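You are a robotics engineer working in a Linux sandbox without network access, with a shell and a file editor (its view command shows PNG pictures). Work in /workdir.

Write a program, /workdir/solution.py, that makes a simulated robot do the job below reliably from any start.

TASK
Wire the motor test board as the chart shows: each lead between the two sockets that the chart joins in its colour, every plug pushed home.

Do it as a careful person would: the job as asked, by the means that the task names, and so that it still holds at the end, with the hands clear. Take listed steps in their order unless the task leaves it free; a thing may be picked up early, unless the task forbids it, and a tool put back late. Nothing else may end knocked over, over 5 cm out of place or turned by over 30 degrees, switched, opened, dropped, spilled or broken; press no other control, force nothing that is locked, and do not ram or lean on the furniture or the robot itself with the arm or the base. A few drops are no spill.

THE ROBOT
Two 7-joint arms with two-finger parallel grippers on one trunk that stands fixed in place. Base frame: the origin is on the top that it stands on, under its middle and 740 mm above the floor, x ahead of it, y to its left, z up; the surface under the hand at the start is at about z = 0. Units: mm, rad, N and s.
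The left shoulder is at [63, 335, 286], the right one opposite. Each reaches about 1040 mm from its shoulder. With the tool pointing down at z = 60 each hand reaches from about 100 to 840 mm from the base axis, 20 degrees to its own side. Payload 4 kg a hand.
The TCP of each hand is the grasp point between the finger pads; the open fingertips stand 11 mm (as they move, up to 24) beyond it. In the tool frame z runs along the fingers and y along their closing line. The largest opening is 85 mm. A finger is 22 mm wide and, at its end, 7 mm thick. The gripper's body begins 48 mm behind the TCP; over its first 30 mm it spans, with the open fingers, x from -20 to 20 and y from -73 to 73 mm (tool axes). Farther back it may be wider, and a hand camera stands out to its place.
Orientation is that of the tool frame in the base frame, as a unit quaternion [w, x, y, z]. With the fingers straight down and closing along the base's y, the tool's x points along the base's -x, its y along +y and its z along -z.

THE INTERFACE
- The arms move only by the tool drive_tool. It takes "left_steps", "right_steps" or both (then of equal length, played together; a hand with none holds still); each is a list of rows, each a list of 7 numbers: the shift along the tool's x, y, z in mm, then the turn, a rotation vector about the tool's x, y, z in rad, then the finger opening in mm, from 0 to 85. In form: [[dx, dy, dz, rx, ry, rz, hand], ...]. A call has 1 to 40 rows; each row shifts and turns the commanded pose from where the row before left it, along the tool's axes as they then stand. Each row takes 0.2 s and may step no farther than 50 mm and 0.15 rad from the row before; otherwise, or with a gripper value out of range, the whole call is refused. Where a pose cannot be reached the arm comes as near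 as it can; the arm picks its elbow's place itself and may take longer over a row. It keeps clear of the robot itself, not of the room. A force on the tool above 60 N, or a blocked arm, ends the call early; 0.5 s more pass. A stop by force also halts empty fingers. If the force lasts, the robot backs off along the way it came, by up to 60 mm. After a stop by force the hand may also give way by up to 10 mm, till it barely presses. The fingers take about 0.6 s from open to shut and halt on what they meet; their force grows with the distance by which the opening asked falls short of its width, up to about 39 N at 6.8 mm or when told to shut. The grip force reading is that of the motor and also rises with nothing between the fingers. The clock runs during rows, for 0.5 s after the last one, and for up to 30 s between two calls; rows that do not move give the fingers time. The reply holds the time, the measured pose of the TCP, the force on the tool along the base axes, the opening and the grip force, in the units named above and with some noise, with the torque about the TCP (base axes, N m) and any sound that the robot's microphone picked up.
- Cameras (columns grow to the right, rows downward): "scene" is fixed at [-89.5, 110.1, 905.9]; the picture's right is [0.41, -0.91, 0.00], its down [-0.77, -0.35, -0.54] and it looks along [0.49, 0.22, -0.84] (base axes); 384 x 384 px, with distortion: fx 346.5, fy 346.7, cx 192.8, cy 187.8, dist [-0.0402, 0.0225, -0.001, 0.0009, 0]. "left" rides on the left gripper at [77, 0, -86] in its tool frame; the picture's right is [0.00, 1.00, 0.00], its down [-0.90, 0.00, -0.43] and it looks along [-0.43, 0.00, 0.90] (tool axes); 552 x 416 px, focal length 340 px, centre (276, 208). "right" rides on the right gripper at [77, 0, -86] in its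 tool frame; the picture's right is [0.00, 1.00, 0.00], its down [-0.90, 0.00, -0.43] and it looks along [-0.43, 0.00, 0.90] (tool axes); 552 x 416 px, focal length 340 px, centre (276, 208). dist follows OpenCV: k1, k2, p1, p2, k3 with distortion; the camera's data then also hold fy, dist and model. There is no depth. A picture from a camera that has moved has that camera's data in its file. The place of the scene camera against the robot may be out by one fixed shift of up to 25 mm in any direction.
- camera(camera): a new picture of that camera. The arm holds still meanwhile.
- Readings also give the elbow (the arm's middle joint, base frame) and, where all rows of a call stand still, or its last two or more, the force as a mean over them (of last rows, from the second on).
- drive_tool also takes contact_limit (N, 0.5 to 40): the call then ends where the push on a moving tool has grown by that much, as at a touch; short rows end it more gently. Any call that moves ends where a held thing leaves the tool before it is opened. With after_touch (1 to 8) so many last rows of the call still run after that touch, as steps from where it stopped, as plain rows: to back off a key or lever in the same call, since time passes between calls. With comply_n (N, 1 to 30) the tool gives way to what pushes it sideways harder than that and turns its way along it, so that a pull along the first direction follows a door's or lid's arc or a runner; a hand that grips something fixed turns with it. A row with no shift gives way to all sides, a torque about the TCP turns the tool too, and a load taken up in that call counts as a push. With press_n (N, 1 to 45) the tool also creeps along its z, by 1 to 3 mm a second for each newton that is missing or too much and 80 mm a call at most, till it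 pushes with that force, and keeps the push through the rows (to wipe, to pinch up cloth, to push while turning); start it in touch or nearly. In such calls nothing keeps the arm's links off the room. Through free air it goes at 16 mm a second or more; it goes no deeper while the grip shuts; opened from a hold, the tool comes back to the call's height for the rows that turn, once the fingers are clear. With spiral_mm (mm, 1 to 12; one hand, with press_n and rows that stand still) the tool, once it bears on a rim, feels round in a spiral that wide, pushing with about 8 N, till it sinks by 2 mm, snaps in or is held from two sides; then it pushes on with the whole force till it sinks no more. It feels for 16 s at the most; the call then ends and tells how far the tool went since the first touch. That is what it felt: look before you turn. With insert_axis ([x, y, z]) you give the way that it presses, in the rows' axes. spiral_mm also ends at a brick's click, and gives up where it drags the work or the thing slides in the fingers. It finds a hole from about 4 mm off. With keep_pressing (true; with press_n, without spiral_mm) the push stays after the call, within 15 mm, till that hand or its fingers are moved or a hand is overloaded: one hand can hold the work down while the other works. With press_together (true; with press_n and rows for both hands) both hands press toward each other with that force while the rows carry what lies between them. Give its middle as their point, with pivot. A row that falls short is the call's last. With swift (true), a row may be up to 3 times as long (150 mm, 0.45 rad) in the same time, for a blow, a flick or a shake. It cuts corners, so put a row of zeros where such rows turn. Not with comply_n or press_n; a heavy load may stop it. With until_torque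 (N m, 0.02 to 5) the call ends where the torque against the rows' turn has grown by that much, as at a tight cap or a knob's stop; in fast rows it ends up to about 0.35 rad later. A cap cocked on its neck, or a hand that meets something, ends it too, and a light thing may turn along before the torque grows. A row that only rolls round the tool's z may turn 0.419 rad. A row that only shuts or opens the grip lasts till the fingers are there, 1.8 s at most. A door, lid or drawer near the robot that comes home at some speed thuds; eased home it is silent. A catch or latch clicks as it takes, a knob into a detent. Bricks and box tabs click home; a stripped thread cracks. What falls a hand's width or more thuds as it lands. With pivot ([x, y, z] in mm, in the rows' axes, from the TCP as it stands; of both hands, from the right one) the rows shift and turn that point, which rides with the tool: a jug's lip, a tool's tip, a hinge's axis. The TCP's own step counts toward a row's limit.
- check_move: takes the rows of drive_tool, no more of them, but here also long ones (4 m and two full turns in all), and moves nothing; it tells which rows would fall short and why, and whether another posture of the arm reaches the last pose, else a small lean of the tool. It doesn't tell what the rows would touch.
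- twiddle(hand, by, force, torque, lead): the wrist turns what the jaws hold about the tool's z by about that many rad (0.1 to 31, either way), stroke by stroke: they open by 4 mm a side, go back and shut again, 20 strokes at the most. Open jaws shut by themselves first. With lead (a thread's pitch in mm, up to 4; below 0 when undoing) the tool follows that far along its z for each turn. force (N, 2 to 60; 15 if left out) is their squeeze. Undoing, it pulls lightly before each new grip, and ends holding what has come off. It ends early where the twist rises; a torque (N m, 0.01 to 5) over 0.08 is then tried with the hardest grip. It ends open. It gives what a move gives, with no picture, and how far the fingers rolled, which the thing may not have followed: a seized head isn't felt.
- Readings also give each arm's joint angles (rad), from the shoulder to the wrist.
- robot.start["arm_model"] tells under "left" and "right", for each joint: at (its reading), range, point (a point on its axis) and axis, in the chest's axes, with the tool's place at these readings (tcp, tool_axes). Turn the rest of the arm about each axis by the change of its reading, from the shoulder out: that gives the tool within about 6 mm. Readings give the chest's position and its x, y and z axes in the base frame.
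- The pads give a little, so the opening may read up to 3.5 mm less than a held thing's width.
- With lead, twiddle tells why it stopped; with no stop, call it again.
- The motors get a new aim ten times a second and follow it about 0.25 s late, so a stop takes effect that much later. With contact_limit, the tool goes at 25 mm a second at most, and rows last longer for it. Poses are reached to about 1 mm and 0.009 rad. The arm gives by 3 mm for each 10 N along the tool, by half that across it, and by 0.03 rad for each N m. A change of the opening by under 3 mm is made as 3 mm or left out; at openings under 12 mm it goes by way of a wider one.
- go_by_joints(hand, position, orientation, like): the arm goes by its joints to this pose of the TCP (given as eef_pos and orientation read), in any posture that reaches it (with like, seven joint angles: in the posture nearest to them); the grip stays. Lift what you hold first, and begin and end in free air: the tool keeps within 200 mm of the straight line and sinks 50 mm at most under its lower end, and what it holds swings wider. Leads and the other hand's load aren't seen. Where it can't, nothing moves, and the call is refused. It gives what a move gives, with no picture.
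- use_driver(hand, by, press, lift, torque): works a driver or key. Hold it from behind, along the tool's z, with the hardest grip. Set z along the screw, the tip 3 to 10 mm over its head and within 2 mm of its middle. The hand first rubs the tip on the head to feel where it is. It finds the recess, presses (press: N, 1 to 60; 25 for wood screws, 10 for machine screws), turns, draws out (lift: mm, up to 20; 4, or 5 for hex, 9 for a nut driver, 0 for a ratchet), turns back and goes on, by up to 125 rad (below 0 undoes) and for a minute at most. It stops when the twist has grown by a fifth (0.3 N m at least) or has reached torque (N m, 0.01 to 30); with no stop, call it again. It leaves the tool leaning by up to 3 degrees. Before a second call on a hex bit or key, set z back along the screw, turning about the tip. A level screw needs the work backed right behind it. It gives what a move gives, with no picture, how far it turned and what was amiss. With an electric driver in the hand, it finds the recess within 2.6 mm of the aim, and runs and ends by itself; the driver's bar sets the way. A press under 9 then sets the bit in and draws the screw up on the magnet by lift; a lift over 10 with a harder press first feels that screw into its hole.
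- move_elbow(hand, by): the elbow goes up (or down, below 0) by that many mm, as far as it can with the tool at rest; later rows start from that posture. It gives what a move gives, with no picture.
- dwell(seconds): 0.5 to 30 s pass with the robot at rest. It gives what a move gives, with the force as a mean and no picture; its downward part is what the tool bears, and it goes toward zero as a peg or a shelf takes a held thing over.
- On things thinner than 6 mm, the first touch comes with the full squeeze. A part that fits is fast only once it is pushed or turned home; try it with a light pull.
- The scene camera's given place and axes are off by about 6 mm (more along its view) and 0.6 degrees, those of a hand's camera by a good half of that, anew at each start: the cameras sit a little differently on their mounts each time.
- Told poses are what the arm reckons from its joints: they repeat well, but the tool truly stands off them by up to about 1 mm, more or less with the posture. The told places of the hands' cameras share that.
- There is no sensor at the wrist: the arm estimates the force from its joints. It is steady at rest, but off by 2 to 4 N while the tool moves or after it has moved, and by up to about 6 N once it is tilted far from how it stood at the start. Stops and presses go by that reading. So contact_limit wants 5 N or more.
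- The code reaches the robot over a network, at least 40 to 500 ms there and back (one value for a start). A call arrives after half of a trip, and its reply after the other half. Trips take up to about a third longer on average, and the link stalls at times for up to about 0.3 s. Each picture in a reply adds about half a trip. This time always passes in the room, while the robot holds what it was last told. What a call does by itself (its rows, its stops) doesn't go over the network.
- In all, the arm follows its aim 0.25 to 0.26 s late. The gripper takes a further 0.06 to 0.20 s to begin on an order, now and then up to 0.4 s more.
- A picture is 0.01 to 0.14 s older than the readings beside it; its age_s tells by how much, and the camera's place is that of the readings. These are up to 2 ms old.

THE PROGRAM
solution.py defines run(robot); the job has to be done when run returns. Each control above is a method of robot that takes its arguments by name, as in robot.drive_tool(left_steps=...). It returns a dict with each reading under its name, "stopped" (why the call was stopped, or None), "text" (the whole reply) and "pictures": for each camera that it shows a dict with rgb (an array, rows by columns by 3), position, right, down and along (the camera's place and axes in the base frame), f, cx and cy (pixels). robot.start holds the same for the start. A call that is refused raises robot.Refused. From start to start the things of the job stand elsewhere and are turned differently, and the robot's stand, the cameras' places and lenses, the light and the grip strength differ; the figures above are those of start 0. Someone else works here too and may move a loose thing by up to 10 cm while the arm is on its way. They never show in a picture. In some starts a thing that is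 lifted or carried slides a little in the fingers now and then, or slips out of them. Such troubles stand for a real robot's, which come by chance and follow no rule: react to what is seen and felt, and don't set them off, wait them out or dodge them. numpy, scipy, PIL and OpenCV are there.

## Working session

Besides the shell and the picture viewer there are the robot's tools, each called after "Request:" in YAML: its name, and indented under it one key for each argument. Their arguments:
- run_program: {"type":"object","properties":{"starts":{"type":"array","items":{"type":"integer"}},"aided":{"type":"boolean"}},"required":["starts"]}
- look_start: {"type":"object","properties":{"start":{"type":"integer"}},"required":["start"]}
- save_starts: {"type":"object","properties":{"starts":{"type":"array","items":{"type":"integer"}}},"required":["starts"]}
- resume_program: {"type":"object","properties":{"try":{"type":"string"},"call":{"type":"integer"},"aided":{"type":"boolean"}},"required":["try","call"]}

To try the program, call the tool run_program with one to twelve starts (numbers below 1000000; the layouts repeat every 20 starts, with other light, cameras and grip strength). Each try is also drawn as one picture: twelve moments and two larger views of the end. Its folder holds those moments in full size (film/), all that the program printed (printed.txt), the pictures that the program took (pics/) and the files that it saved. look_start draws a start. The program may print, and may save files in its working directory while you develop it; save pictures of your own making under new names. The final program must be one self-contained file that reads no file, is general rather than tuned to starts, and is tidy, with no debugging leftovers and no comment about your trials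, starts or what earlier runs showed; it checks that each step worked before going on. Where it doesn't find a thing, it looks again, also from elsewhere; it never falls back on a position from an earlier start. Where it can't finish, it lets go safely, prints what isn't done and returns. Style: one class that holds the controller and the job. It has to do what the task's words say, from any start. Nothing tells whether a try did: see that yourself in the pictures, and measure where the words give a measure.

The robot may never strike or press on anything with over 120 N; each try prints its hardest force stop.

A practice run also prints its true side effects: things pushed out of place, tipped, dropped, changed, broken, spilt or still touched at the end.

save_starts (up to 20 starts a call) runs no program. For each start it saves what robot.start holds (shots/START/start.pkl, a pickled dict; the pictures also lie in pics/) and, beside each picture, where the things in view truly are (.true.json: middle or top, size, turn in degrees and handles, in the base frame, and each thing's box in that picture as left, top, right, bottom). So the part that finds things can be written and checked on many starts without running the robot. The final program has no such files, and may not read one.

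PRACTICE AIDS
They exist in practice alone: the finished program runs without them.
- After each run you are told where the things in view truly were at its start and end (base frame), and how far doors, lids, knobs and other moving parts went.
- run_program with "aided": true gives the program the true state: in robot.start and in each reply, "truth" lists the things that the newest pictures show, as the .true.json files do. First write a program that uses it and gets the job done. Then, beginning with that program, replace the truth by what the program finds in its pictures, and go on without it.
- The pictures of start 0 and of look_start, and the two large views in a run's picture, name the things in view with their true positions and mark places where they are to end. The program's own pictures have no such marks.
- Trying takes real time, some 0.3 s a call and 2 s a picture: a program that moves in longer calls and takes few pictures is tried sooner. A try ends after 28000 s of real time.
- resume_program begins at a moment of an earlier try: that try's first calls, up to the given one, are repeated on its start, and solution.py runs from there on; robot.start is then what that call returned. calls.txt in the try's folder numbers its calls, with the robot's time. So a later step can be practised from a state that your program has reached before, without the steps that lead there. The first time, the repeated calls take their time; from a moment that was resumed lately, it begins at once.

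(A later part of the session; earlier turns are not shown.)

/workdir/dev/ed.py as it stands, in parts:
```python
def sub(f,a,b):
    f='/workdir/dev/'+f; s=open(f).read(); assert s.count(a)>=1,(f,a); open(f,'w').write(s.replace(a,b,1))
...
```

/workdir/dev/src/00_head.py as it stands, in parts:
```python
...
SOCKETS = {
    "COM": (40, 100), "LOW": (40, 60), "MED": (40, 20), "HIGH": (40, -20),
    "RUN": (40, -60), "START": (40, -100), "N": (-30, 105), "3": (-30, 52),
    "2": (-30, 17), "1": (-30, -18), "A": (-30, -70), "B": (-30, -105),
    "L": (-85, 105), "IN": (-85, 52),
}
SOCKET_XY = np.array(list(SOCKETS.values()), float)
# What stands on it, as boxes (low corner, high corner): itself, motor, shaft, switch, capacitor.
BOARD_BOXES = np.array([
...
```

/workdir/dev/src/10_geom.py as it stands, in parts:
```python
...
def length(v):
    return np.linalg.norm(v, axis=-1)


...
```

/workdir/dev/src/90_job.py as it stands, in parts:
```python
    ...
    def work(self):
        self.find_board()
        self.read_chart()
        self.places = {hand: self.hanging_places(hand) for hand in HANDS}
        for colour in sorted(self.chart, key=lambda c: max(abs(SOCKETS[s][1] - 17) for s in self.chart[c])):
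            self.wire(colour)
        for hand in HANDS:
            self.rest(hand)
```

```bash
cd /workdir/dev; cat hook.py build.sh load.py show.py ed.py plan.sh t_plan.py
```

```text
# ---- dev hook (not part of the final program)
import pickle, time, traceback, sys
np.set_printoptions(precision=1, suppress=True, linewidth=170)
LEADS, TROUBLES, RESUME = @LEADS@, @TROUBLES@, @RESUME@
BACKSTOP = True
LOG = open('log.txt', 'w')
def log(*a): print(*a, file=LOG, flush=True)
def stack(n, skip=2):
    f = sys._getframe(skip); who = []
    while f and len(who) < n:
        if f.f_code.co_name not in ('drive', 'follow', 'move', 'call', '<genexpr>', 'advance', 'wire', 'work', 'run', 'wrapped'): who.append(f.f_code.co_name)
        f = f.f_back
    return who
class Spy:
    def __init__(s, robot): s.r = robot; s.start = robot.start; s.Refused = robot.Refused; s.n = RESUME or 0; s.t0 = time.time(); s.states = {}
    def __getattr__(s, name):
        def call(**kw):
            s.n += 1
            who = stack(2)
            try: rep = getattr(s.r, name)(**kw)
            except s.Refused as e:
                print('REFUSED', name, str(e)[:100]); log(f'{s.n} REFUSED {name} {e}'); raise
            if name == 'camera': return rep
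            opts = ' '.join(f"{k[0] if k.endswith('steps') else k}={len(v) if k.endswith('steps') else v}" for k, v in kw.items() if k not in ('like', 'orientation', 'position', 'insert_axis'))
            line = f"{s.n} t={rep.get('t'):.0f} {name if name != 'drive_tool' else ''} {'<'.join(who)} {opts}"
            for h in HANDS:
                if h + '_steps' in kw or kw.get('hand') == h:
                    line += f" | {np.array(rep[h+'_eef_pos'])} F{np.array(rep[h+'_force'])} w{rep[h+'_gripper_width']}"
            if rep.get('stopped'): line += ' STOP ' + str(rep['stopped'])[:100]
            extra = [l for l in rep.get('text', '').split('\n') if not l.startswith(('left_', 'right_', 't:', 'chest', 'truth', 'stopped', 'right joints allow', 'left joints allow')) and l.strip()]
            if extra: line += ' TXT ' + ' / '.join(extra)[:260]
            log(line)
            return rep
        return call
_fit = fit_plug
def fit_plug(views, colour, plug, leeway, expected=None):
    r = _fit(views, colour, plug, leeway, expected)
    who = stack(1)[0]
    if who not in ('lying_plugs', 'plug_height', 'hanging_plug'):
        JOB.note(who, r[0], r[1])
        if BACKSTOP: r = JOB.backstop(r[0], plug[:3, :3]), r[1]
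    return r
_hang = hanging_plug
def hanging_plug(views, colour, centre):
    r = _hang(views, colour, centre)
    if r is None: log('   no hanging plug')
    else: JOB.note(f'hang {r[:3,3]-centre}', r, 0)
    if BACKSTOP:
        axes = frame(-UP, heading(JOB.hang[OTHER[next(iter(JOB.held))]][1]))
        r = JOB.backstop(posed(axes, centre) if r is None else r, axes)
    return r
_height = plug_height
def plug_height(views, colour, socket, az):
    r = _height(views, colour, socket, az); JOB.note(f'proud {r[0]:.1f}', r[1], r[2], colour); return r
_shift = board_shift
def board_shift(view, board):
    r = _shift(view, board); log('   board shift', r); return r
class Done(Exception): pass
class Dev(Wiring):
    k = 0; leads = 0; troubles = 0
    def note(s, what, P, support, colour=None):
        line = f"   {what} sup{support:.2f} at {P[:3,3]} pin {P[:3,2]*57.3}"
        ts = [t for t in s.now.get('truth') or [] if t['name'] == (colour or s.colour) + ' plug']
        if ts:
            c = P[:3, 3] + 3 * P[:3, 2]; t = min(ts, key=lambda t: length(c - t['centre']))
            line += f" ERR {c - t['centre']} tilt {np.degrees(np.arccos(-P[2,2])):.0f}/{t.get('tilt')}"
        log(line)
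    def backstop(s, P, axes):
        ts = [t for t in s.now.get('truth') or [] if t['name'] == s.colour + ' plug']
        if not ts: return P
        c = P[:3, 3] + 3 * P[:3, 2]; t = min(ts, key=lambda t: length(c - t['centre']))
        if length(c - t['centre']) > 90: return P
        if abs(np.degrees(np.arccos(-P[2, 2])) - t['tilt']) > 5 and t['tilt'] < 8: P = posed(axes, P[:3, 3]); log('   BACKSTOP tilt')
        if length(c - t['centre']) > 3.5: P = posed(P[:3, :3], t['centre'] - 3 * P[:3, 2]); log('   BACKSTOP place')
        return P
    def check_hold(s, hand, view):
        super().check_hold(hand, view); h = s.held[hand]
        log(f"   hold {hand} {h[:3,3]} slant {np.degrees(slant_of(h)):.1f} ok={insertable(h)}")
    def picture(s, hand):
        v = super().picture(hand); s.k += 1
        d = dict(vars(v)); d['maps'] = {}; d['rgb'] = v.rgb.astype(np.uint8)
        d.update(board=s.board, pose={h: s.pose(h) for h in HANDS}, truth=s.now.get('truth'), t=s.now['t'], call=s.robot.n, width=s.now[hand + '_gripper_width'], colour=s.colour, held=dict(s.held), plugged=set(s.plugged), hang=s.hang)
        who = [w for w in stack(3) if w != 'look'][0]
        v.name = f'v{s.robot.n:04d}_{who}_{hand[0]}'
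        pickle.dump(d, open(v.name + '.pkl', 'wb')); log(f'{s.robot.n} pic {v.name}')
        return v
    def advance(s):
        s.robot.states[s.robot.n] = pickle.dumps({k: v for k, v in vars(s).items() if k not in ('robot', 'now', 'overview')})
        pickle.dump(s.robot.states, open('states.pkl', 'wb'))
        log(f'== {s.robot.n} advance {s.colour} held={list(s.held)} plugged={sorted(s.plugged)}')
        try: super().advance()
        except Trouble as e:
            log('!! TROUBLE', e); s.troubles += 1
            if s.troubles > TROUBLES: print(s.robot.n, e); raise Done
            raise
    def wire(s, colour):
        if s.plugged >= set(s.chart[colour]): return
        super().wire(colour); s.leads += 1
        if s.leads >= LEADS: raise Done
    def find_board(s):
        if not RESUME: super().find_board(); log('board', s.board * [1, 1, 57.3], s.camera_error, s.white)
    def read_chart(s):
        if not RESUME: super().read_chart()
def run(robot):
    global JOB
    spy = Spy(robot)
    if RESUME:
        import base64
        job = Dev.__new__(Dev); job.robot = spy; job.now = robot.start; job.overview = []
        vars(job).update(pickle.loads(base64.b64decode(@STATE@))); job.leads = job.troubles = 0
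    else: job = Dev(spy)
    JOB = job
    try:
        if RESUME: job.wire(job.colour)
        job.work()
    except Done: pass
    except Exception: print(traceback.format_exc()[-600:])
    print('end t', job.now['t'], 'wall', round(time.time() - spy.t0), 'calls', spy.n, 'plugged', len(job.plugged))
    pickle.dump({k: v for k, v in vars(job).items() if k not in ('robot', 'now', 'overview')}, open('state.pkl', 'wb'))
#!/bin/sh
# build.sh [dev LEADS TROUBLES [RUNDIR CALL]]: solution.py from src/, with the dev hook if asked
cd /workdir/dev; cat src/*.py > ../solution.py
[ "$1" = dev ] && python - "$@" >> ../solution.py <<'P'
import sys,pickle,base64
a=sys.argv[2:]+[None]*4
st=repr(base64.b64encode(pickle.load(open('/workdir/runs/'+a[2]+'/states.pkl','rb'))[int(a[3])])) if a[2] else 'None'
print(open('hook.py').read().replace('@LEADS@',a[0] or '99').replace('@TROUBLES@',a[1] or '99').replace('@RESUME@',a[3] or 'None').replace('@STATE@',st))
P
python -m py_compile ../solution.py && wc -l ../solution.py
import glob,pickle,time,os,sys
for _f in sorted(glob.glob('/workdir/dev/src/*.py')): pass
exec(compile(''.join(open(f).read() for f in sorted(glob.glob('/workdir/dev/src/*.py'))),'/workdir/solution.py','exec'))
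np.set_printoptions(precision=2,suppress=True,linewidth=170)
def V(f):
    d=pickle.load(open(f,'rb')); d['rgb']=d['rgb'].astype(np.float32); d['name']=f; d['maps']={}; return SimpleNamespace(**d)
class Fake:
    """ideal robot for dry runs"""
    class Refused(Exception): pass
    def __init__(s,n):
        s.start=pickle.load(open(f'/workdir/shots/{n}/start.pkl','rb')); s.now=dict(s.start); s.rows=0
        s.job=None
    def set(s,h,T):
        x,y,z,w=Rotation.from_matrix(T[:3,:3]).as_quat(); a=posture(s.job.shoulder[h],T)
        s.now={**s.now,h+'_eef_pos':T[:3,3],h+'_orientation':[w,x,y,z],h+'_joint angles':a.joints*JOINT_SIGNS[h],h+'_elbow':a.elbow}
    def drive_tool(s,**kw):
        for h in HANDS:
            if h+'_steps' in kw:
                T=s.job.pose(h); W=[]
                for r in kw[h+'_steps']:
                    assert np.linalg.norm(r[:3])<=50 and np.linalg.norm(r[3:6])<=.15
                    T=T@posed(turned(r[3:6]),np.array(r[:3])); W.append(T)
                s.set(h,T); W=np.array(W); s.rows+=len(W); a=posture(s.job.shoulder[h],W)
                s.worst=min(getattr(s,'worst',9),a.ease.min()); s.gap=min(getattr(s,'gap',999),s.job.room(h,W,40).min())
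        return s.now
    def camera(s,camera): return s.now
    def dwell(s,seconds): return s.now
BOARDS={0:(450,260,-45),1:(380,192,-45),2:(344,153,-45),3:(281,-50,0),4:(333,-100,0),5:(334,3,0),14:(450,335,-45),16:(283,-94,0),19:(485,299,-45)}
import json
def truth(n):
    out={}
    for f in glob.glob(f'/workdir/shots/{n%20}/pics/*.true.json'):
        for t in json.load(open(f))['things']:
            if t['name'].endswith('plug'): out[(t['name'].split()[0],*t['centre'])]=t
    return [(k[0],np.array(k[1:]),t) for k,t in out.items()]
def load_run(d):
    st=pickle.load(open(d+'/state.pkl','rb')); vs=[V(f) for f in sorted(glob.glob(d+'/v*.pkl'))]
    return st,vs,int(d.rstrip('/').split('start')[-1])
def survey():
    for d in sorted(glob.glob('/workdir/runs/009_start*')+glob.glob('/workdir/runs/010_start*')):
        st,vs,n=load_run(d); b=st['board']
        W={h:board_white([v for v in vs if 'cal' in v.name and v.hand==h][-4:],b) for h in HANDS}
        vs=[corrected(v,st['camera_error'][v.hand]) for v in vs]
        for v in vs: v.white=W[v.hand]
        yield n,b,vs
def crop(v,colour,T,half=32,size=200,maps=True,text=''):
    c=project(v,T[:3,3]); sc=v.f/((T[:3,3]-v.position)@v.axes[:,2]); k=size/(2*half*sc)
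    M=np.array([[k,0,size/2-k*c[0]],[0,k,size/2-k*c[1]]]); im=cv2.warpAffine(np.clip(v.rgb,0,255).astype(np.uint8),M,(size,size),flags=cv2.INTER_CUBIC)[:,:,::-1].copy()
    pts,ways,ends=plug_outline((v.position-T[:3,3])@T[:3,:3])
    for p,e in zip(project(v,placed(T,pts))@M[:,:2].T+M[:,2],ends): cv2.circle(im,tuple((p*8).astype(int).tolist()),8,(0,255,0) if e else (255,0,255),-1,cv2.LINE_AA,3)
    cv2.putText(im,text,(2,12),0,.4,(0,255,255),1)
    if not maps: return im
    m=cv2.warpAffine(coloured(v,colour),M,(size,size)); return np.vstack([im,np.repeat((m*255).astype(np.uint8)[...,None],3,2)])
def sheet(ims,cols,out='/workdir/view/a.png'):
    ims=list(ims)
    while len(ims)%cols: ims.append(np.zeros_like(ims[0]))
    cv2.imwrite(out,np.vstack([np.hstack(ims[i:i+cols]) for i in range(0,len(ims),cols)]))
def old(f,x=np.load('/workdir/runs/005_start3/x.npy')):
    r=pickle.load(open(f,'rb')); h,p=list(r['pictures'].items())[0]; v=corrected(view_of(p,h),x[:6] if h=='right' else x[7:13]); v.white=np.array([1.03,1,.93]); v.truth=r.get('truth'); return v
# show.py RUN cols scale patterns...
from load import *
d='/workdir/runs/'+sys.argv[1]; cols=int(sys.argv[2]); sc=float(sys.argv[3]); ims=[]
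for p in sys.argv[4:]:
    for f in sorted(glob.glob(f'{d}/v{int(p):04d}*.pkl' if p.isdigit() else f'{d}/v*{p}*.pkl')):
        v=V(f); im=cv2.resize(np.clip(v.rgb,0,255).astype(np.uint8)[:,:,::-1],None,fx=sc,fy=sc,interpolation=cv2.INTER_AREA)
        cv2.putText(im,os.path.basename(f)[1:-4],(2,12),0,.45,(0,255,255),1); ims.append(im)
sheet(ims,cols)
def sub(f,a,b):
    f='/workdir/dev/'+f; s=open(f).read(); assert s.count(a)>=1,(f,a); open(f,'w').write(s.replace(a,b,1))
def swap(f,start,end,new):
    "replace from the line that begins with start up to the one that begins with end (None: end of file)"
    f='/workdir/dev/'+f; s=open(f).read(); a=s.index(start); b=s.index(end,a+1) if end else len(s); open(f,'w').write(s[:a]+new+s[b:])
python t_plan.py 3 19 2 4 > /tmp/a.txt & python t_plan.py 0 1 5 14 > /tmp/b.txt; wait; cat /tmp/a.txt /tmp/b.txt | sed 's/ e0.[0-9]//g'
from load import *
CH=dict(blue=['COM','N'],white=['LOW','1'],yellow=['MED','2'],red=['HIGH','3'],purple=['RUN','B'],green=['START','A'],brown=['L','IN'])
class F2(Fake):
    def move_elbow(s,**k): return s.now
    def go_by_joints(s,hand,position,orientation,like):
        w,x,y,z=orientation; s.set(hand,posed(Rotation.from_quat([x,y,z,w]).as_matrix(),np.array(position))); return s.now
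class J(Wiring):
    def width(s,h): return 12
    def insert(s,hand,socket):
        T=s.pose(hand); s.o+=f" {hand[0]}:{socket} az{np.degrees(wrap(bearing(T[:3,0])-s.board[2])):.0f}"
        s.move(hand,shifted(T,-22*UP)); s.grip(hand,19); s.plugged.add(socket); s.move(hand,backed(s.pose(hand),150)); s.o+=f' e{posture(s.shoulder[hand],s.pose(hand)).ease:.1f}'
    def plan_first(s):
        t=time.time(); r=super().plan_first(); s.o+=f" c{r[0]:.1f}"; s.dt=time.time()-t; return r
for n in map(int,sys.argv[1:]):
    r=F2(n); j=J(r); r.job=j; j.board=np.array(BOARDS[n],float)*[1,1,np.pi/180]; j.chart=CH
    t=time.time(); j.places={h:j.hanging_places(h) for h in HANDS}; print(f'{n}: {time.time()-t:.0f}s',end=' ')
    for c in 'red yellow purple white green blue brown'.split():
        j.colour=c; j.o=c; j.held={}; tk=HANDS[(len(j.plugged)//2+n)%2]
        try:
            j.choose_places(); j.o+=' H'+'/'.join(f'{np.degrees(a):.0f}' for _,a in j.hang.values())
            for h in (OTHER[tk],tk): r.set(h,j.stand(h,ABREAST,OTHER[tk])); j.held[h]=holding(SLANT,GRIP_POINT); j.opening[h]=0
            j.now=r.now; x=j.hindrance(j.ways({h:j.stand(h,ABREAST,tk) for h in HANDS}))
            if x>50: j.o+=' LINK'
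            j.advance(); j.advance()
        except Trouble as e: j.o+=' TROUBLE '+str(e)[:30]; j.plugged|=set(CH[c])
        print(j.o,end=' | ')
    print(f'{j.dt:.0f}s')
```

```bash
cd /workdir/dev; python - <<'E'
from ed import *
sub('src/90_job.py',"key=lambda c: max(abs(SOCKETS[s][1] - 17) for s in self.chart[c])):","key=lambda c: min(length(MOTOR - SOCKETS[s]) for s in self.chart[c])):")
sub('src/00_head.py',"# What stands on it,","MOTOR = np.array([93.0, -10.0])\n# What stands on it,")
E
./build.sh dev 2 1
```

```text
1440 ../solution.py
```

Request:
run_program:
  starts: [3]
  aided: true

```text
start 3: the program ran to its end; ended at 246 s after 116 calls; force stops 0; side effects: yellow lead a is still touched; picture: runs/012_start3/film.png
truly, at the start (base frame, mm): blue lead middle [364.0, 127.0, 3.0]; blue plug middle [245.0, 132.0, 6.0], turned 88.0 degrees; blue plug middle [483.0, 123.0, 6.0], turned 88.0 degrees; brown lead middle [328.0, 202.0, 3.0]; brown plug middle [209.0, 203.0, 6.0], turned 90.0 degrees; brown plug middle [447.0, 203.0, 6.0], turned 90.0 degrees; white lead middle [374.0, -197.0, 3.0]; white plug middle [265.0, -244.0, 6.0], turned 113.0 degrees; white plug middle [482.0, -148.0, 6.0], turned 117.0 degrees; yellow lead middle [400.0, 184.0, 3.0]; yellow plug middle [281.0, 173.0, 6.0], turned 96.0 degrees; yellow plug middle [518.0, 197.0, 6.0], turned 96.0 degrees; red lead middle [250.0, -228.0, 7.0]; red plug middle [133.0, -221.0, 6.0], turned 95.0 degrees; red plug middle [360.0, -270.0, 7.0], turned 59.0 degrees; green lead middle [406.0, 260.0, 3.0]
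truly, at the end (base frame, mm): blue lead middle [364.0, 127.0, 3.0]; blue plug middle [245.0, 132.0, 6.0], turned 88.0 degrees; blue plug middle [483.0, 123.0, 6.0], turned 88.0 degrees; brown lead middle [328.0, 202.0, 3.0]; brown plug middle [209.0, 203.0, 6.0], turned 90.0 degrees; brown plug middle [447.0, 203.0, 6.0], turned 90.0 degrees; white lead middle [374.0, -197.0, 3.0]; white plug middle [265.0, -244.0, 6.0], turned 113.0 degrees; white plug middle [482.0, -148.0, 6.0], turned 117.0 degrees; yellow lead middle [446.0, 193.0, 196.0]; yellow plug middle [383.0, 185.0, 274.0], turned 97.0 degrees; yellow plug middle [466.0, 195.0, 80.0], turned 97.0 degrees; red lead middle [293.0, -19.0, 98.0]; red plug middle [252.0, 2.0, 41.0], turned -150.0 degrees; red plug middle [322.0, -70.0, 41.0], turned -31.0 degrees; green lead middle [406.0, 260.0, 3.0]
no free way for the right hand; trying again
116 no free way for the right hand
end t 245.6 wall 282 calls 116 plugged 2
```

```bash
cd /workdir; cut -c1-210 runs/012_start3/log.txt | sed -n '/== /,$p' | grep -v ' pic ' | head -150
```

```text
== 23 advance red held=[] plugged=[]
24 t=74  travel<look r=12 | [ 213.8 -328.9  314.2] F[-0.1  0.4  0.7] w85.3
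25 t=77 move_elbow raise_elbows<travel hand=right by=25.039338590132502 | [ 214.5 -328.9  314. ] F[-0.6  0.1  0.3] w85.3
27 t=79  travel<look r=4 | [ 373.4 -327.4  315.8] F[-0.5 -1.2  0.5] w85.3
29 t=84  travel<rest r=16 | [ 140.2 -642.5  355.9] F[-1.  -0.4  0.1] w85.3
30 t=86  travel<look l=8 | [353.  223.6 314.3] F[ 0.4  0.7 -1.3] w85.3
32 t=88  travel<look l=5 | [191.3 203.8 315.8] F[ 0.4  0.5 -1. ] w85.3
34 t=93  travel<pick l=14 | [ 355.7 -268.7  181.4] F[ 0.2  0.2 -1.3] w85.3
36 t=95  travel<pick l=3 | [ 355.6 -265.8   73.9] F[-0.4 -0.5 -1. ] w85.3
38 t=97  pick<<module> l=4 | [ 355.6 -266.6   47.4] F[ 1.2 -1.  -0.9] w22.4
39 t=99  pick<<module> l=5 contact_limit=9 | [ 355.2 -266.6   29. ] F[ 0.4 -0.2  0. ] w22.4
40 t=100  grip<pick l=1 | [ 355.2 -266.5   28.8] F[ 0.3 -0.1  0. ] w12.0
41 t=105  pick<<module> l=19 | [ 268.4 -217.9  296.3] F[-0.1 -0.1 -2.3] w12.0
== 41 advance red held=['left'] plugged=[]
42 t=111  travel<take l=29 | [401.2 -61.6 422.8] F[ 1.3  0.8 -0.6] w12.0
43 t=116  travel<watch r=16 | [ 429.5 -214.3  296.5] F[-0.3 -0.9  0.7] w85.3
45 t=119  travel<watch r=5 | [ 374.4 -211.8  297.2] F[-0.7 -0.5  1.3] w85.3
   hang [-0.2  1.7  7.9] sup0.00 at [ 401.8 -127.   217.9] pin [  1.    2.9 -57.2] ERR [-0.2  0.1 -0.1] tilt 3/2
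47 t=121  travel<watch r=5 | [ 429.  -212.3  296.2] F[ 1.4 -1.6  0. ] w85.3
   hang [-0.2  1.7  8. ] sup0.00 at [ 401.8 -127.   218. ] pin [  0.6   3.3 -57.2] ERR [-0.2  0.2  0. ] tilt 3/2
49 t=123  take<<module> r=3 | [ 401.6 -158.3  259.4] F[ 0.7 -1.2  0.8] w85.3
   take sup0.53 at [ 401.8 -126.8  217.9] pin [  1.3   3.8 -57.2] ERR [-0.2  0.4 -0.1] tilt 4/2
51 t=125  take<<module> r=4 | [ 401.3 -139.5  233.3] F[-0.2 -1.4 -0.2] w85.3
   take sup0.62 at [ 401.6 -124.3  216.9] pin [  0.7   3.2 -57.2] ERR [-0.3  2.9 -1.1] tilt 3/2
53 t=127  grip<take r=1 | [ 401.8 -140.   233.7] F[ 0.1 -1.3 -0.2] w12.0
   check_hold sup0.48 at [ 401.  -123.2  216.2] pin [  1.3   2.7 -57.2] ERR [-0.9  4.  -1.8] tilt 3/2
   BACKSTOP place
   hold right [-1.3  0.2 20.3] slant 33.0 ok=True
== 54 advance red held=['left', 'right'] plugged=[]
55 t=130  come_abreast<hand_over l=10 r=10 | [ 318.1 -188.8  319.9] F[ 0.3 -0.2 -0.5] w12.0 | [ 245.8 -309.4  319.9] F[-1.9 -1.7  0.5] w12.0
56 t=132  hand_over<<module> l=3 r=3 | [ 315.  -193.5  255.1] F[ 0.7 -1.1 -0.2] w12.0 | [ 264.5 -283.1  376.6] F[-1.1 -0.3 -0.4] w12.0
57 t=134  grip<hand_over l=1 | [ 315.1 -193.5  255.1] F[ 0.6 -1.1 -0.2] w85.3
58 t=136  hand_over<<module> l=4 | [ 330.9 -165.2  293.2] F[ 0.2 -0.4 -1.9] w85.3
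== 58 advance red held=['right'] plugged=[]
59 t=137  travel<watch l=3 | [ 301.5 -162.6  297.2] F[ 1.1  0.1 -0.8] w85.3
61 t=139  travel<watch l=5 | [ 347.6 -191.5  296.9] F[-0.8 -1.9 -0.9] w85.3
   hang [14.8 18.1 -2.5] sup0.00 at [ 297.5 -231.2  207.5] pin [  2.4   2.9 -57.2] ERR [11.6 14.9 -1.5] tilt 4/5
   BACKSTOP place
63 t=142  travel<watch l=5 | [ 301.1 -162.   297.3] F[ 0.2  0.3 -0.8] w85.3
   hang [ 7.3 10.  -1.4] sup0.00 at [ 289.9 -239.4  208.6] pin [ -0.4  -1.8 -57.3] ERR [ 0.9  2.5 -0.4] tilt 2/3
65 t=144  travel<watch l=5 | [ 347.1 -192.1  296.4] F[ 1.1 -0.7 -0.3] w85.3
   hang [ 7.1  8.6 -2. ] sup0.00 at [ 289.7 -240.8  208. ] pin [  0.8  -0.2 -57.3] ERR [ 0.8  1.2 -1. ] tilt 1/2
67 t=146  take<<module> l=3 | [ 303.6 -214.9  250.5] F[ 0.5 -1.  -1.1] w85.3
   take sup0.37 at [ 289.7 -240.2  208.9] pin [  0.9  -0.3 -57.3] ERR [ 0.8  1.8 -0.1] tilt 1/2
69 t=148  take<<module> l=3 | [ 296.4 -230.   226.6] F[-0.5  0.3  0.8] w85.3
   take sup0.60 at [ 286.6 -244.6  207.4] pin [ -0.1  -0.7 -57.3] ERR [-2.4 -2.7 -1.6] tilt 1/2
   BACKSTOP place
71 t=150  grip<take l=1 | [ 296.4 -229.7  226.5] F[-1.2 -0.5 -0.1] w12.0
   check_hold sup0.46 at [ 288.  -243.4  208.4] pin [ -0.   -0.9 -57.3] ERR [-2.  -1.5 -0.6] tilt 1/3
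   hold left [-4.2 -0.7 23.9] slant 30.8 ok=True
== 72 advance red held=['right', 'left'] plugged=[]
73 t=152  come_abreast<plug_first l=5 r=5 | [ 317.7 -188.7  319.7] F[ 0.5 -0.8 -0.8] w12.0 | [ 247.4 -310.3  319.7] F[ 0.  -1.6  0.6] w12.0
74 t=160  plug_first<<module> r=19 l=19 | [310.3  95.4 142.9] F[ 0.5 -1.9 -1.4] w12.0 | [257.9  -6.6  83.1] F[-1.4 -0.6  1.2] w12.0
75 t=160  hover<set_in r=1 | [258.6  -8.2  80.5] F[-0.2 -1.1  0.8] w12.0
   check_hold sup0.39 at [251.1   2.8  63.7] pin [ -0.4  -0.4 -57.3] ERR [-0.9  0.8 -0.3] tilt 1/1
   hold right [-2.1  0.7 21.3] slant 33.0 ok=True
   board shift [ 0.5 -0.9  0.8]
77 t=162  hover<set_in r=1 | [258.4  -9.5  81.4] F[-0.9 -0.9  0.6] w12.0
78 t=164  set_in<insert r=7 contact_limit=6 | [258.3  -8.3  70.4] F[-0.3  1.3  2.9] w12.0
79 t=166  press<insert r=6 press_n=22 | [258.5  -8.5  60.3] F[-0.5 -1.5 21.9] w12.0 TXT heard: snap
   board shift [ 0.2 -1.2  0.5]
   proud -0.7 sup0.32 at [251.3   1.2  43.7] pin [  0.5   0.2 -57.3] ERR [-0.7 -0.8 -0.3] tilt 1/0
81 t=168  grip<insert r=1 | [258.5  -8.6  60.2] F[ 0.  -1.5  0.5] w18.7
82 t=170  insert<plug_first r=6 | [275.6 -38.4 103. ] F[ 0.6 -0.4  0.3] w18.7
83 t=171  insert<plug_first r=1 | [274.8 -36.7 109.7] F[1.1 0.3 0.2] w18.7
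85 t=173  insert<plug_first r=4 | [300.6 -80.4 184.5] F[-0.8  0.2  0. ] w18.7
== 85 advance red held=['left'] plugged=['3']
86 t=178  travel<rest r=21 | [ 141.  -643.5  354.7] F[ 0.2 -0.8  0.8] w18.7
87 t=184  plug_second<<module> l=25 | [313.2 -82.5  85.3] F[ 1.1 -0.2 -1.7] w12.0
88 t=184  hover<set_in l=1 | [312.5 -82.8  82.5] F[ 0.9  0.2 -1.5] w12.0
   check_hold sup0.39 at [320.7 -67.1  63.5] pin [  0.2  -0.2 -57.3] ERR [ 0.8  2.9 -0.5] tilt 0/1
   hold left [-5.5  0.8 25.4] slant 30.9 ok=True
   board shift [-0.1  0.4  0.4]
90 t=186  hover<set_in l=1 | [314.1 -84.5  83.4] F[-1.1  0.2 -1.8] w12.0
91 t=188  set_in<insert l=7 contact_limit=6 | [313.6 -84.5  76.3] F[ 0.5  0.6 -0.4] w12.0 STOP stopped in row 7 (left hand): the force on the tool changed by as much as was asked; the commanded p
92 t=189  set_in<insert l=1 | [313.6 -84.3  80.1] F[ 0.1  1.7 -2. ] w12.0
93 t=190  hover<set_in l=1 | [314.4 -83.   81.9] F[-0.8  0.2 -2.2] w12.0
94 t=192  set_in<insert l=7 contact_limit=6 | [314.7 -82.6  74.3] F[ 2.   0.8 -1.2] w12.0 STOP stopped in row 7 (left hand): the force on the tool changed by as much as was asked; the commanded p
95 t=197  press<set_in l=6 press_n=15 spiral_mm=6 | [315.3 -83.7  67.2] F[ 0.9  1.4 -0.4] w12.0 STOP stopped in row 6 (left hand): it sank and bears again, or is held from two sides; the commanded pose TXT the 
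96 t=199  press<insert l=6 press_n=22 | [315.3 -84.   66.8] F[-2.4  6.  21.7] w12.0
   board shift [-0.1  0.5  0.4]
   proud 4.2 sup0.46 at [322.  -68.9  48.7] pin [  0.1  -0.1 -57.3] ERR [-0.   2.1 -0.3] tilt 0/3
98 t=201  press<insert l=6 press_n=32 | [315.  -83.8  61.5] F[-4.8  9.1 30.5] w12.0 TXT heard: snap
   board shift [0.1 0.6 0.6]
   proud -0.6 sup0.37 at [322.  -68.8  44. ] pin [ -0.3   0.2 -57.3] ERR [-0.   2.2  0. ] tilt 0/2
100 t=204  grip<insert l=1 | [314.9 -83.7  61.3] F[ 0.6  0.6 -2.9] w18.7
101 t=205  insert<plug_second l=6 | [ 299.5 -111.7   94.8] F[-0.1  0.9 -2.8] w18.7
102 t=206  insert<plug_second l=1 | [ 299.7 -113.   112.9] F[-0.4  0.2 -2.6] w18.7
104 t=208  insert<plug_second l=4 | [ 275.5 -155.8  187.3] F[-0.6  0.5 -1.7] w18.7
== 104 advance yellow held=[] plugged=['3', 'HIGH']
105 t=214  travel<rest l=35 | [ 276.4 -155.1  312.6] F[-0.8  0.3 -2. ] w18.7 TXT left hand out of reach, approached as far as the arm can: row 4 (row 4: joint 6 at its end (1 is at the shoulder); short by 7.0 m
106 t=220 go_by_joints settle<travel hand=left | [336.6 495.8 356. ] F[-0.7  0.3 -1.5] w18.7
107 t=228  travel<pick r=40 | [283.9 174.  400.1] F[-0.8 -0.8  0.2] w85.3
108 t=233  travel<pick r=18 | [284.4 174.2 179.1] F[-1.5 -0.4  0.4] w85.3
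109 t=234 move_elbow raise_elbows<travel hand=right by=27.925518515565614 | [283.9 174.  179.1] F[-0.4  0.1 -1. ] w85.3
111 t=236  travel<pick r=3 | [286.8 172.6  73.3] F[-1.4  0.5  0.4] w85.3
113 t=238  pick<<module> r=4 | [284.7 172.3  47.5] F[-0.2 -0.4  1.6] w22.4
114 t=240  pick<<module> r=5 contact_limit=9 | [283.9 172.6  28.6] F[ 0.1 -0.1 -0.1] w22.4
115 t=241  grip<pick r=1 | [284.  172.5  28.8] F[ 0.2 -0.2 -0.3] w12.0
116 t=246  pick<<module> r=19 | [385.  185.3 295.8] F[ 0.2 -1.3 -1.3] w12.0
== 116 advance yellow held=['right'] plugged=['3', 'HIGH']
!! TROUBLE no free way for the right hand
== 116 advance yellow held=['right'] plugged=['3', 'HIGH']
!! TROUBLE no free way for the right hand
```

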